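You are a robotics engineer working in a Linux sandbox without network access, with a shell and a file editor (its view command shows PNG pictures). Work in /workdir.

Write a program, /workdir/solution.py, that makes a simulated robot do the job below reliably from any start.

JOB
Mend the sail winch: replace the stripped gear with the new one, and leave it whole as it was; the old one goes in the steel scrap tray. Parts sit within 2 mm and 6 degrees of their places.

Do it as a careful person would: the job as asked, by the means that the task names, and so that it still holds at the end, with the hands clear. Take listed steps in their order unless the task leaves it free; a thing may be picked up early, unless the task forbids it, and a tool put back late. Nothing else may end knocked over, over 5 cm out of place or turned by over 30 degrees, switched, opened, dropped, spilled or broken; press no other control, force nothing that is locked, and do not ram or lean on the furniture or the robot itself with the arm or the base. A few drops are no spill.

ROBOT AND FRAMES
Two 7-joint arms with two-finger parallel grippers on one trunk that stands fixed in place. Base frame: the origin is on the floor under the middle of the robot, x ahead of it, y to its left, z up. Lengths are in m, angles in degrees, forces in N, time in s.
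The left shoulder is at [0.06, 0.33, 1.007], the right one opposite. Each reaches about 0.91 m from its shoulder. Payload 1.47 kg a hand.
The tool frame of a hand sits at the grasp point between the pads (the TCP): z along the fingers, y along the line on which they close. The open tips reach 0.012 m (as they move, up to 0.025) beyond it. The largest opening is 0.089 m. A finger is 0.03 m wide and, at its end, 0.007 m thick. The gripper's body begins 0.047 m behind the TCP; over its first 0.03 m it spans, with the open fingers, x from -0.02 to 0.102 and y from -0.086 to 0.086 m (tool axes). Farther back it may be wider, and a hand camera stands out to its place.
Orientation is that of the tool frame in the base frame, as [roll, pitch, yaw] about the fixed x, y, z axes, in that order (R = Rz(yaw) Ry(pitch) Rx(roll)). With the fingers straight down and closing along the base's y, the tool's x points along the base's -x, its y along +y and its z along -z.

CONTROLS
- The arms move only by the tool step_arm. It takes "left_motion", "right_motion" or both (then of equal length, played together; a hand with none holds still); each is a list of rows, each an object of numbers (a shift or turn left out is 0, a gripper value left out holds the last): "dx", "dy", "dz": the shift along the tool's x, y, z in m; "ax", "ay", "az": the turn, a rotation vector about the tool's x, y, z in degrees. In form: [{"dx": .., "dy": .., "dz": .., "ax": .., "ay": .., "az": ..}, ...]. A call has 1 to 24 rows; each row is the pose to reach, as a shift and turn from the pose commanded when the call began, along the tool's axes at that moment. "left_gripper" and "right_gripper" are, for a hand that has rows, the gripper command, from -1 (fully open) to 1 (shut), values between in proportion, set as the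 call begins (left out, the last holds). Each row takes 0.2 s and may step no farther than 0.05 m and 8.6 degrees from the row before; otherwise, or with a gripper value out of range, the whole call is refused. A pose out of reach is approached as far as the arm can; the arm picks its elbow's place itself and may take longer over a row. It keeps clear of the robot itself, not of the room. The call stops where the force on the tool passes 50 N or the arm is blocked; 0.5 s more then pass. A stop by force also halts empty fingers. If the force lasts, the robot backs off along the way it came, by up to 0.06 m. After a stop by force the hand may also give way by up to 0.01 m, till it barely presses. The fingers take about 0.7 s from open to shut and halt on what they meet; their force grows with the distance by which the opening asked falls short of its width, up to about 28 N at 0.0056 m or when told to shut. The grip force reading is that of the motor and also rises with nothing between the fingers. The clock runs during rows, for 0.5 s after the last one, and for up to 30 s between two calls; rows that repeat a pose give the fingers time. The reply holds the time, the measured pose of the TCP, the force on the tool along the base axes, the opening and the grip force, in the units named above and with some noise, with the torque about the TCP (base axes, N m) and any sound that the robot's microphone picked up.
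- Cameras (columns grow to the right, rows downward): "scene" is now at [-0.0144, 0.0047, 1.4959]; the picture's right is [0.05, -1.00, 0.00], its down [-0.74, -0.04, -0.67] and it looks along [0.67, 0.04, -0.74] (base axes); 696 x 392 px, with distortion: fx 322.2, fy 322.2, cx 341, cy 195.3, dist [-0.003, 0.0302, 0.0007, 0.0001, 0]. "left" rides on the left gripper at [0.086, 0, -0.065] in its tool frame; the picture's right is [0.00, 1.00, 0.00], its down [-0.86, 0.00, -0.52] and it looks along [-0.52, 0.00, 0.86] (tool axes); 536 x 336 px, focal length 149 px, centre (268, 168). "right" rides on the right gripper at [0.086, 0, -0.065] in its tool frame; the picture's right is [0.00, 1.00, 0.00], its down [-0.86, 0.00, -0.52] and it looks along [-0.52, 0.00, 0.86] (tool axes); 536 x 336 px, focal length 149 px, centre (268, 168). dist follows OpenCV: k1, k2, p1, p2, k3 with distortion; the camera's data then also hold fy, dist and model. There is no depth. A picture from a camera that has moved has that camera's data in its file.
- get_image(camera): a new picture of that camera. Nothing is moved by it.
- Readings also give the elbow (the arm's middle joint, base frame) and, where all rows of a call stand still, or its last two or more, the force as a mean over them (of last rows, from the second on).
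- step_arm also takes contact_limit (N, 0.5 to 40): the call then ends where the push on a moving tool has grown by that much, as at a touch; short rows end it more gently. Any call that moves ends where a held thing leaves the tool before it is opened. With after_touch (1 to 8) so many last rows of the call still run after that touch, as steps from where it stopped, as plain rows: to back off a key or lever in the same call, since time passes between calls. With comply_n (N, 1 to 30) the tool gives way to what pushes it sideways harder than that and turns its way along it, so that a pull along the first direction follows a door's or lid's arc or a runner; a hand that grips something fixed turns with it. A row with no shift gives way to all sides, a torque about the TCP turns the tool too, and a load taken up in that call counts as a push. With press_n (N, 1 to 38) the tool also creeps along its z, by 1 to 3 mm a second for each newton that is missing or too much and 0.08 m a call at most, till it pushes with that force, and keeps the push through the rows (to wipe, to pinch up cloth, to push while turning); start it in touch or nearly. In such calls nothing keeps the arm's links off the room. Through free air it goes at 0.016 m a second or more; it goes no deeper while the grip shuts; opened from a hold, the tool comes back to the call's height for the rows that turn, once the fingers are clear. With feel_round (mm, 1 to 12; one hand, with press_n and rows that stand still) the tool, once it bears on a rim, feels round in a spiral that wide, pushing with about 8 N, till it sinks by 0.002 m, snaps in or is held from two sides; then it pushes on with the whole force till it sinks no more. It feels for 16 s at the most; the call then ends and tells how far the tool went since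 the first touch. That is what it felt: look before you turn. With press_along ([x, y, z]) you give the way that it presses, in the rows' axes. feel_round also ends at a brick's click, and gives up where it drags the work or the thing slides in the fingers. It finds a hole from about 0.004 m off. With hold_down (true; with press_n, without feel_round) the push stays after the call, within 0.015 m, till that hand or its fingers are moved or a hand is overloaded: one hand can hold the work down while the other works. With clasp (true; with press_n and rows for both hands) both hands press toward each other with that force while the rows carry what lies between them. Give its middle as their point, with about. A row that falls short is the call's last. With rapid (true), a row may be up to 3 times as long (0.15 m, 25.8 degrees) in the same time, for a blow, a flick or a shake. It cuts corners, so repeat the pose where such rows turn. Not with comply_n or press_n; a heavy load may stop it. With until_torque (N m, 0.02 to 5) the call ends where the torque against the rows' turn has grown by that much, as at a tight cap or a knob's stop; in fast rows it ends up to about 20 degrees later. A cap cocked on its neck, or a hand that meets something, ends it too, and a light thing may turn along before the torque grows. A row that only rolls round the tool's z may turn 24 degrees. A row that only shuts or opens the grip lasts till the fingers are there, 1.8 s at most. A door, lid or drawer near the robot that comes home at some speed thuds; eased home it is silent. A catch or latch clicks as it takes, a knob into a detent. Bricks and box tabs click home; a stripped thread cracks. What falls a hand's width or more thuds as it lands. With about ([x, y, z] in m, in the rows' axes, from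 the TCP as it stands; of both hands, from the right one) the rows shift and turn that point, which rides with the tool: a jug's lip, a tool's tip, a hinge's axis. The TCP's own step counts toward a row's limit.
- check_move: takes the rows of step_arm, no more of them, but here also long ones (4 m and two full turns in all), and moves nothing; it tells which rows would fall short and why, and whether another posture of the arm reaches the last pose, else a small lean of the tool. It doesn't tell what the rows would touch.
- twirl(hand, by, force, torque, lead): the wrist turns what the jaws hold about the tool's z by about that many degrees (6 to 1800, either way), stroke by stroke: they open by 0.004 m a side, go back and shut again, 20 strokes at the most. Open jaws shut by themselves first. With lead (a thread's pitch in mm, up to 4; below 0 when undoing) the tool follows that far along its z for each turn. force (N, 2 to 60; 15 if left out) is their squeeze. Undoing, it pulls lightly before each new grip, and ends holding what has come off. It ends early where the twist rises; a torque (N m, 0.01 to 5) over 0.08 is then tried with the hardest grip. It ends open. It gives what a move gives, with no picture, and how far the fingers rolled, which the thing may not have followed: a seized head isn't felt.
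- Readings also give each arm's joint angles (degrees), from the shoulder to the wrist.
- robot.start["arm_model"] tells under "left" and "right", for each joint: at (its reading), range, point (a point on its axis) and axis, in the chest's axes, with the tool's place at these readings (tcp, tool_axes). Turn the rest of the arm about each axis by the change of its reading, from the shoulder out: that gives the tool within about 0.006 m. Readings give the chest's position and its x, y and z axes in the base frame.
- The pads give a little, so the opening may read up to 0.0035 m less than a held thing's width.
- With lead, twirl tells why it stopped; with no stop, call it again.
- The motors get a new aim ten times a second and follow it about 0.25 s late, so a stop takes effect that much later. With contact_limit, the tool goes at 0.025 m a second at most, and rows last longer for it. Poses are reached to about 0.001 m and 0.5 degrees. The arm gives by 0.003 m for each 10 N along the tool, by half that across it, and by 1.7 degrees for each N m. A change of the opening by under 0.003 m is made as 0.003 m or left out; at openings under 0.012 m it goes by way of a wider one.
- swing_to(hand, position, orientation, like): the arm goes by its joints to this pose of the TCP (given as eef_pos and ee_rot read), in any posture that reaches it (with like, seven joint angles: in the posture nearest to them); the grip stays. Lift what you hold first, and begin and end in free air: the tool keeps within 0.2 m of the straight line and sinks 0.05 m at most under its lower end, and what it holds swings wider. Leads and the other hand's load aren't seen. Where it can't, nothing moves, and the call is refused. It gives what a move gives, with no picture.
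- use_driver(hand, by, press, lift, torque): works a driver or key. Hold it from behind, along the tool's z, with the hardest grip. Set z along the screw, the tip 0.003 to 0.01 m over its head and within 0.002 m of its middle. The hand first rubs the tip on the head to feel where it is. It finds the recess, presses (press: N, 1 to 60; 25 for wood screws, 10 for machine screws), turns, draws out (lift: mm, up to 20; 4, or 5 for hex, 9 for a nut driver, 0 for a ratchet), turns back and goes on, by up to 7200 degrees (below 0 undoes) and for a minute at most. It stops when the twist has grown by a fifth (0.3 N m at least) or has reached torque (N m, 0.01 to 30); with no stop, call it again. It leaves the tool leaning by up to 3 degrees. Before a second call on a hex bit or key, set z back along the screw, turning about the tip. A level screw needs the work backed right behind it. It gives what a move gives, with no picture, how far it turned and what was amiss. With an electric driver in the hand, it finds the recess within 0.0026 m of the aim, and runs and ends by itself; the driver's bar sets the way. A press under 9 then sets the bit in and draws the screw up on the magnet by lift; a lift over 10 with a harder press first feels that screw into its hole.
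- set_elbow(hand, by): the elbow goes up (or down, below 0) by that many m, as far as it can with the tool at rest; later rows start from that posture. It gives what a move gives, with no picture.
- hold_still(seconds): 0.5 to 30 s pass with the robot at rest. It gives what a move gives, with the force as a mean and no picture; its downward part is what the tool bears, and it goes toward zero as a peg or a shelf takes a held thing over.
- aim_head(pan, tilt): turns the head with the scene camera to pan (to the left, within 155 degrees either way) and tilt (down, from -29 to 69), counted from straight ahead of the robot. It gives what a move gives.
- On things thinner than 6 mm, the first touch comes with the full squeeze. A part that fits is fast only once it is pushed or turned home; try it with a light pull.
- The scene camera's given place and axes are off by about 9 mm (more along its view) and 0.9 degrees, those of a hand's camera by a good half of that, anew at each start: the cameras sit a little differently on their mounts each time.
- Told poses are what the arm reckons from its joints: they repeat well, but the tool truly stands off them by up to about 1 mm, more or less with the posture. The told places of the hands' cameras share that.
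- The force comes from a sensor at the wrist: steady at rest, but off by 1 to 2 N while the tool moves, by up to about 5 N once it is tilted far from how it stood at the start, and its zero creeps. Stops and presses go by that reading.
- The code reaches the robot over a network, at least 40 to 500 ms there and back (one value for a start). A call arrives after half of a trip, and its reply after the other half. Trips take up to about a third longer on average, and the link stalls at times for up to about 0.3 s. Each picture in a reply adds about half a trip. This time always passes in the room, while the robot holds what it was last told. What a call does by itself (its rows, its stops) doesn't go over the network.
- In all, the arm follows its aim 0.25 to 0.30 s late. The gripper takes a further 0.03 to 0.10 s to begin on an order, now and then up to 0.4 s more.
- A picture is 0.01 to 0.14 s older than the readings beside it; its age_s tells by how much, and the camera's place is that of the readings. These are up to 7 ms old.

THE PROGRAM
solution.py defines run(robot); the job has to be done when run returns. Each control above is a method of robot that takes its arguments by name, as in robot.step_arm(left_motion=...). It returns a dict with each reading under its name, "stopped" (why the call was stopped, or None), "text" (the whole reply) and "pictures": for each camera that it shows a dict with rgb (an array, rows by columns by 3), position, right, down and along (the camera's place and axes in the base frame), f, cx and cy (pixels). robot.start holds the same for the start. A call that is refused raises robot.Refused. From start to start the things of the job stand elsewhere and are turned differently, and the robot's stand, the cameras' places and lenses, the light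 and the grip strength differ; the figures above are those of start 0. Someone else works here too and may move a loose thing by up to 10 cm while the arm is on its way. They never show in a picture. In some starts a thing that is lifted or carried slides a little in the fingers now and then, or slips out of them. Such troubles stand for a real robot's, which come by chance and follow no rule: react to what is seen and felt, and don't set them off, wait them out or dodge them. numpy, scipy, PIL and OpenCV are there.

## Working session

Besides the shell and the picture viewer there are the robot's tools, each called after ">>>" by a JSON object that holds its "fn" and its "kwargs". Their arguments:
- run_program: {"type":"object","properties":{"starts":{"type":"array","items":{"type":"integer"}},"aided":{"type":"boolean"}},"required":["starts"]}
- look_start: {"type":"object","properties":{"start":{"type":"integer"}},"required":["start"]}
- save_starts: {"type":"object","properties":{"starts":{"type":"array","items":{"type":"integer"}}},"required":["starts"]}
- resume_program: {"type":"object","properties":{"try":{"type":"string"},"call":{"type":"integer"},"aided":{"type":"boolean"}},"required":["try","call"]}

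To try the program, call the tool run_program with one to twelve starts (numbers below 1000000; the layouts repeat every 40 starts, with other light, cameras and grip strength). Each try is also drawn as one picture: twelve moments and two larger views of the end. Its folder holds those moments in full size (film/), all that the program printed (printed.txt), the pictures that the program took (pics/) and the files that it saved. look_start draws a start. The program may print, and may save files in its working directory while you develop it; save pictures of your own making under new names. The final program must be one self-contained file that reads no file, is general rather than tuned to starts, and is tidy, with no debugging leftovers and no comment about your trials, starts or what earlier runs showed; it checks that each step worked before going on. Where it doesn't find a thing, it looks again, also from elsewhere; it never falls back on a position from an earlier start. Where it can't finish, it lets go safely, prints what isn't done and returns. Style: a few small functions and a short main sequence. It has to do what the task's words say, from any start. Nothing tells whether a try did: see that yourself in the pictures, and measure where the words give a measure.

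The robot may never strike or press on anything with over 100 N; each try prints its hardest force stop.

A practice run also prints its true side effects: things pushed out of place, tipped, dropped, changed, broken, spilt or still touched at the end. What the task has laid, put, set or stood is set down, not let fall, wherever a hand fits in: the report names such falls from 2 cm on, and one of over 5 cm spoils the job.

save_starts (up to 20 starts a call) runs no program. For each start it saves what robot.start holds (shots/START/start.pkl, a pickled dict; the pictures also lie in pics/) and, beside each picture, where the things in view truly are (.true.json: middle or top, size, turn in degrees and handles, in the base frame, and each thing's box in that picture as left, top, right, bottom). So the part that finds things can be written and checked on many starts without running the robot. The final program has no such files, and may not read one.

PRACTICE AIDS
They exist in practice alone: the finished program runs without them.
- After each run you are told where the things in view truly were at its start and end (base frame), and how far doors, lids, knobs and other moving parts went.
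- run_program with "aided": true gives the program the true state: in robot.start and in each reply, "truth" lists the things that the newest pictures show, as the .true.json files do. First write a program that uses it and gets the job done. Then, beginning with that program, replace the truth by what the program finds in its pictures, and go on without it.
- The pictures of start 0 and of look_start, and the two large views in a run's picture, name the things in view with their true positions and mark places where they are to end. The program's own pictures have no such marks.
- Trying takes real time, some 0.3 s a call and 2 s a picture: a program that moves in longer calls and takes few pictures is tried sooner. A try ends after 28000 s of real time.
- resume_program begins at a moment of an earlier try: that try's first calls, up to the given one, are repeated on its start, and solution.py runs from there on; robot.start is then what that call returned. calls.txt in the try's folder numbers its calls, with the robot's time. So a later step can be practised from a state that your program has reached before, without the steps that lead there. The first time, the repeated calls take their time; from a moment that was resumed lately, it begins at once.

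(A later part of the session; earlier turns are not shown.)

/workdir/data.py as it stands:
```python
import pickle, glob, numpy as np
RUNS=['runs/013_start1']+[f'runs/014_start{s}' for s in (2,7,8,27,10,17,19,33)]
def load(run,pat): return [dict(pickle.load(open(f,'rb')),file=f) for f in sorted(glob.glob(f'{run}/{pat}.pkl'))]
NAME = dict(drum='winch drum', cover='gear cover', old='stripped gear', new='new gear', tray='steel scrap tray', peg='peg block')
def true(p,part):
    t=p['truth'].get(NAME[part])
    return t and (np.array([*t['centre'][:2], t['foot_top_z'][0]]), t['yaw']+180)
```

```bash
cd /workdir && for r in runs/013_start1 runs/014_start{2,7,8,27,10,17,19,33}; do echo $r; grep -E "drum top|wheel top|  top |touch |  down |felt|pressed" $r/printed.txt | sed -E 's/t=[0-9.]+ p=\[ *[-0-9.]+ +[-0-9.]+ +([0-9.]+) *\].*F=(\[[^]]*\]).*/z=\1 \2/' | tr -s ' ' | tr '\n' ';'; echo; done; python3 - <<'EOF'
import json,numpy as np
from data import *
for run in RUNS:
    for p in load(run,'*seat_old')+load(run,'*cal0'):
        T=p['truth']
        print(run[-7:],{k:(T[k]['centre'],T[k]['yaw']) for k in ('gear cover','winch drum','stripped gear') if k in T and T[k]['centre'][2]>0.78})
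print(T['peg block'])
EOF
```

```text
runs/013_start1
drum top: z=0.8511 [ 0.2 -0.3 0.7]; down 0.7680: z=0.768 [-0.1 0.2 0. ]; down 0.7725: z=0.7723 [-0.2 -0.2 0.9]; wheel top: z=0.8264 [-0.4 0.1 0.9]; down 0.7752: z=0.7759 [-0.5 0.5 0.7]; touch 0.8212: z=0.8374 [-0.3 0. -0.4]; felt: z=0.8219 [-0.2 -0.2 1.1]; top 0.8265: z=0.8265 [-0.6 -0.1 1. ]; touch 0.8185: z=0.8203 [-0.4 0.1 0.8]; top 0.8355: z=0.8366 [-0.4 -0.2 0.8]; pressed 28: z=0.8347 [-1.9 -0.9 26.6]; touch 0.8390: z=0.8441 [-0.3 -0.1 -0.1]; felt: z=0.8395 [-0.1 0.1 0.3]; top 0.8515: z=0.852 [-0.2 -0.2 1.7]; pressed 28: z=0.8509 [-1.5 -0.7 26.7];
runs/014_start2
drum top: z=0.8509 [-0.2 0.5 0.9]; down 0.7680: z=0.7686 [0. 0.3 0.4]; down 0.7725: z=0.7727 [ 0. -0.3 0.4]; wheel top: z=0.8266 [0.1 0.4 0.9]; down 0.7762: z=0.7761 [0.1 0.1 0. ]; touch 0.8212: z=0.8217 [0.1 0.1 0.3]; top 0.8265: z=0.8266 [-0.2 0.4 0.5]; touch 0.8185: z=0.8202 [ 0.2 -0.3 0.4]; top 0.8355: z=0.8366 [0. 0.3 1.4]; pressed 28: z=0.8349 [-1.9 -0.7 26.6]; touch 0.8390: z=0.84 [0.2 0.3 1.1]; top 0.8515: z=0.8522 [-0.2 0.5 0.6]; pressed 28: z=0.8507 [-1.2 -0.2 26.4];
runs/014_start7
drum top: z=0.8506 [-0.4 0.3 1.2]; down 0.7680: z=0.7692 [0. 0.3 0.1]; down 0.7725: z=0.7729 [-0.2 0.3 0.2]; wheel top: z=0.8263 [0.2 0.1 0.6]; down 0.7758: z=0.776 [0. 0.1 0. ]; touch 0.8212: z=0.8252 [ 0. 0. -0.5]; felt: z=0.82 [ 0.6 -0.3 0.6]; top 0.8265: z=0.8263 [-0.1 0.3 0.3]; touch 0.8185: z=0.8195 [0.2 0.5 0.2]; top 0.8355: z=0.8366 [-0.5 0.3 0.2]; pressed 20: z=0.8347 [-2.5 0.2 19.8]; touch 0.8390: z=0.8379 [-0.5 0.5 -0.4]; top 0.8515: z=0.8508 [-0.2 0.3 0.3]; pressed 38: z=0.8502 [-1.8 -0.5 38.2];
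runs/014_start8
drum top: z=0.8507 [-0.3 0.1 1.2]; down 0.7680: z=0.7682 [-0.2 0.2 0.8]; down 0.7725: z=0.7724 [-0.1 0.6 0.5]; wheel top: z=0.8263 [-0.4 0.1 0.6]; down 0.7762: z=0.7762 [0.1 0.3 0.2]; touch 0.8212: z=0.8373 [ 0.5 0.3 -0.2]; felt: z=0.8214 [0.3 0.5 0.2]; top 0.8265: z=0.8265 [-0.2 0.5 0.7]; touch 0.8185: z=0.8192 [-0.1 0.4 0. ]; top 0.8355: z=0.8363 [0.1 0.2 0.1]; pressed 20: z=0.8348 [-1.6 0.9 18.4]; touch 0.8390: z=0.8408 [0.7 0.5 0.2]; top 0.8515: z=0.8519 [0. 0.8 0.4]; pressed 28: z=0.8506 [-1.9 0.4 27.9];
runs/014_start27
drum top: z=0.8509 [ 0.3 -0.1 0.7]; down 0.7680: z=0.7689 [ 0.6 -0.1 0.6]; down 0.7725: z=0.773 [-0.1 0.2 0.3]; wheel top: z=0.8267 [0.2 0.2 0.4]; down 0.7762: z=0.7758 [0.3 0. 0.4]; down 0.7722: z=0.7735 [ 0.3 -0.1 0.4]; touch 0.8212: z=0.838 [ 0.4 -0.3 0.2]; felt: z=0.8215 [ 0. -0.3 1.5]; top 0.8265: z=0.8266 [0.5 0. 0.7]; touch 0.8185: z=0.8207 [-0.1 0. 0.8]; top 0.8355: z=0.8365 [0. 0.3 1.5]; pressed 20: z=0.8348 [-3. 1.3 19.7]; touch 0.8390: z=0.8399 [ 0. -0.1 0.6]; top 0.8515: z=0.8522 [ 0.2 -0.3 1.4]; pressed 28: z=0.8507 [-0.4 0.2 26.4];
runs/014_start10
drum top: z=0.8521 [-0.2 0. 1. ]; down 0.7680: z=0.7678 [0. 0. 0.5]; down 0.7725: z=0.773 [0.2 0.2 0.2]; wheel top: z=0.8275 [ 0. -0.1 0.6]; down 0.7762: z=0.788 [ 0.2 -0.1 0.5]; touch 0.8212: z=0.8203 [-0.2 -0.3 1.9]; top 0.8265: z=0.8277 [-0.3 -0.1 0.7]; touch 0.8185: z=0.8199 [0. 0.1 0.6]; top 0.8355: z=0.8377 [-0.1 0. 0.7]; pressed 28: z=0.836 [-1.5 -0.8 26.8]; touch 0.8390: z=0.8453 [0.2 0.2 0.2]; felt: z=0.8403 [0.5 0. 1.3]; top 0.8515: z=0.8532 [ 0.1 -0.1 0.9]; pressed 28: z=0.8515 [-1.3 0.3 26. ];
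runs/014_start17
drum top: z=0.8511 [-0.1 -0.3 0.9]; down 0.7680: z=0.7679 [-0.1 -0.4 0.8]; down 0.7725: z=0.7722 [0.4 0.1 0.3]; wheel top: z=0.8267 [-0.3 -0.1 0.5]; down 0.7752: z=0.776 [0. 0.1 0.2]; touch 0.8212: z=0.8309 [ 0.2 -0.3 0.3]; felt: z=0.8211 [0.8 0. 0.4]; top 0.8265: z=0.8267 [ 0.2 -0.3 0.6]; touch 0.8185: z=0.831 [ 0.3 -0.8 -0.5]; felt: z=0.8215 [7.3 5.1 2.1]; top 0.8355: z=0.8368 [-0.1 -0.8 1.5]; pressed 28: z=0.8351 [-0.9 -1.2 26.3]; touch 0.8390: z=0.8402 [ 0.1 -0.7 -0.1]; top 0.8515: z=0.8521 [-0.1 -0.2 1. ]; pressed 28: z=0.8509 [-1. -1.2 27.1];
runs/014_start19
drum top: z=0.851 [-0.2 0.3 0.5]; down 0.7680: z=0.7683 [ 0.2 -0.2 0.3]; down 0.7725: z=0.7725 [ 0.2 -0.3 0.5]; wheel top: z=0.8263 [0.1 0. 0.4]; down 0.7762: z=0.7766 [0.3 0.1 1. ]; touch 0.8212: z=0.8207 [ 0.3 -1. 0.5]; top 0.8265: z=0.8267 [ 0. -0.2 0.5]; touch 0.8185: z=0.8295 [-0.2 0.2 -0.4]; felt: z=0.8204 [ 8.2 -2.2 1.5]; top 0.8355: z=0.8365 [-0.2 -0.6 0.7]; pressed 28: z=0.8348 [-1.9 -0.4 27.1]; touch 0.8390: z=0.8445 [-0.8 0. 0.2]; felt: z=0.8395 [-0.5 0. 1. ]; top 0.8515: z=0.8521 [-0.6 -0.2 1. ]; pressed 28: z=0.8505 [-2.9 0.3 28.2];
runs/014_start33
drum top: z=0.851 [-0.6 0.2 0.8]; down 0.7680: z=0.7684 [-0.5 -0.1 0.7]; down 0.7725: z=0.7723 [ 0.1 -0.1 0.6]; wheel top: z=0.8267 [0.4 0. 0.6]; down 0.7762: z=0.7765 [0.1 0.2 0.1]; touch 0.8212: z=0.8213 [ 0.5 -0.1 0.6]; top 0.8265: z=0.8267 [-0.3 -0.5 1. ]; touch 0.8185: z=0.8201 [ 0.1 -0.4 0.7]; top 0.8355: z=0.8367 [ 0.2 -0.7 1.1]; pressed 28: z=0.8347 [-1.7 0.2 26. ]; touch 0.8390: z=0.8393 [ 0. -0.1 2. ]; top 0.8515: z=0.8521 [ 0.4 -0.1 1. ]; pressed 28: z=0.8508 [-1. -0.7 27.3];
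_start1 {'stripped gear': ([0.705, -0.077, 0.796], -90.0)}
_start1 {'gear cover': ([0.705, -0.08, 0.798], -90.0), 'winch drum': ([0.705, -0.059, 0.818], -90.0)}
_start2 {'stripped gear': ([0.655, -0.027, 0.796], -90.0)}
_start2 {'gear cover': ([0.655, -0.03, 0.798], -90.0), 'winch drum': ([0.655, -0.009, 0.818], -90.0)}
_start7 {'stripped gear': ([0.705, -0.127, 0.796], -90.0)}
_start7 {'gear cover': ([0.705, -0.13, 0.798], -90.0), 'winch drum': ([0.705, -0.109, 0.818], -90.0)}
_start8 {'stripped gear': ([0.518, 0.409, 0.796], -45.0)}
_start8 {'gear cover': ([0.52, 0.406, 0.798], -45.0), 'winch drum': ([0.505, 0.421, 0.818], -45.0)}
start27 {'stripped gear': ([0.694, 0.232, 0.796], -45.0)}
start27 {'gear cover': ([0.697, 0.23, 0.798], -45.0), 'winch drum': ([0.682, 0.245, 0.818], -45.0)}
start10 {'stripped gear': ([0.655, -0.227, 0.796], -90.0)}
start10 {'gear cover': ([0.655, -0.23, 0.798], -90.0), 'winch drum': ([0.655, -0.209, 0.818], -90.0)}
start17 {'stripped gear': ([0.705, -0.077, 0.796], -90.0)}
start17 {'gear cover': ([0.705, -0.08, 0.798], -90.0), 'winch drum': ([0.705, -0.059, 0.818], -90.0)}
start19 {'stripped gear': ([0.624, 0.303, 0.796], -45.0)}
start19 {'gear cover': ([0.626, 0.3, 0.798], -45.0), 'winch drum': ([0.611, 0.315, 0.818], -45.0)}
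start33 {'stripped gear': ([0.655, -0.227, 0.796], -90.0)}
start33 {'gear cover': ([0.655, -0.23, 0.798], -90.0), 'winch drum': ([0.655, -0.209, 0.818], -90.0)}
{'name': 'peg block', 'centre': [0.592, -0.373, 0.755], 'size': [0.056, 0.056, 0.03], 'yaw': -114.0, 'tilt': 0, 'foot_top_z': [0.74, 0.77]}
```

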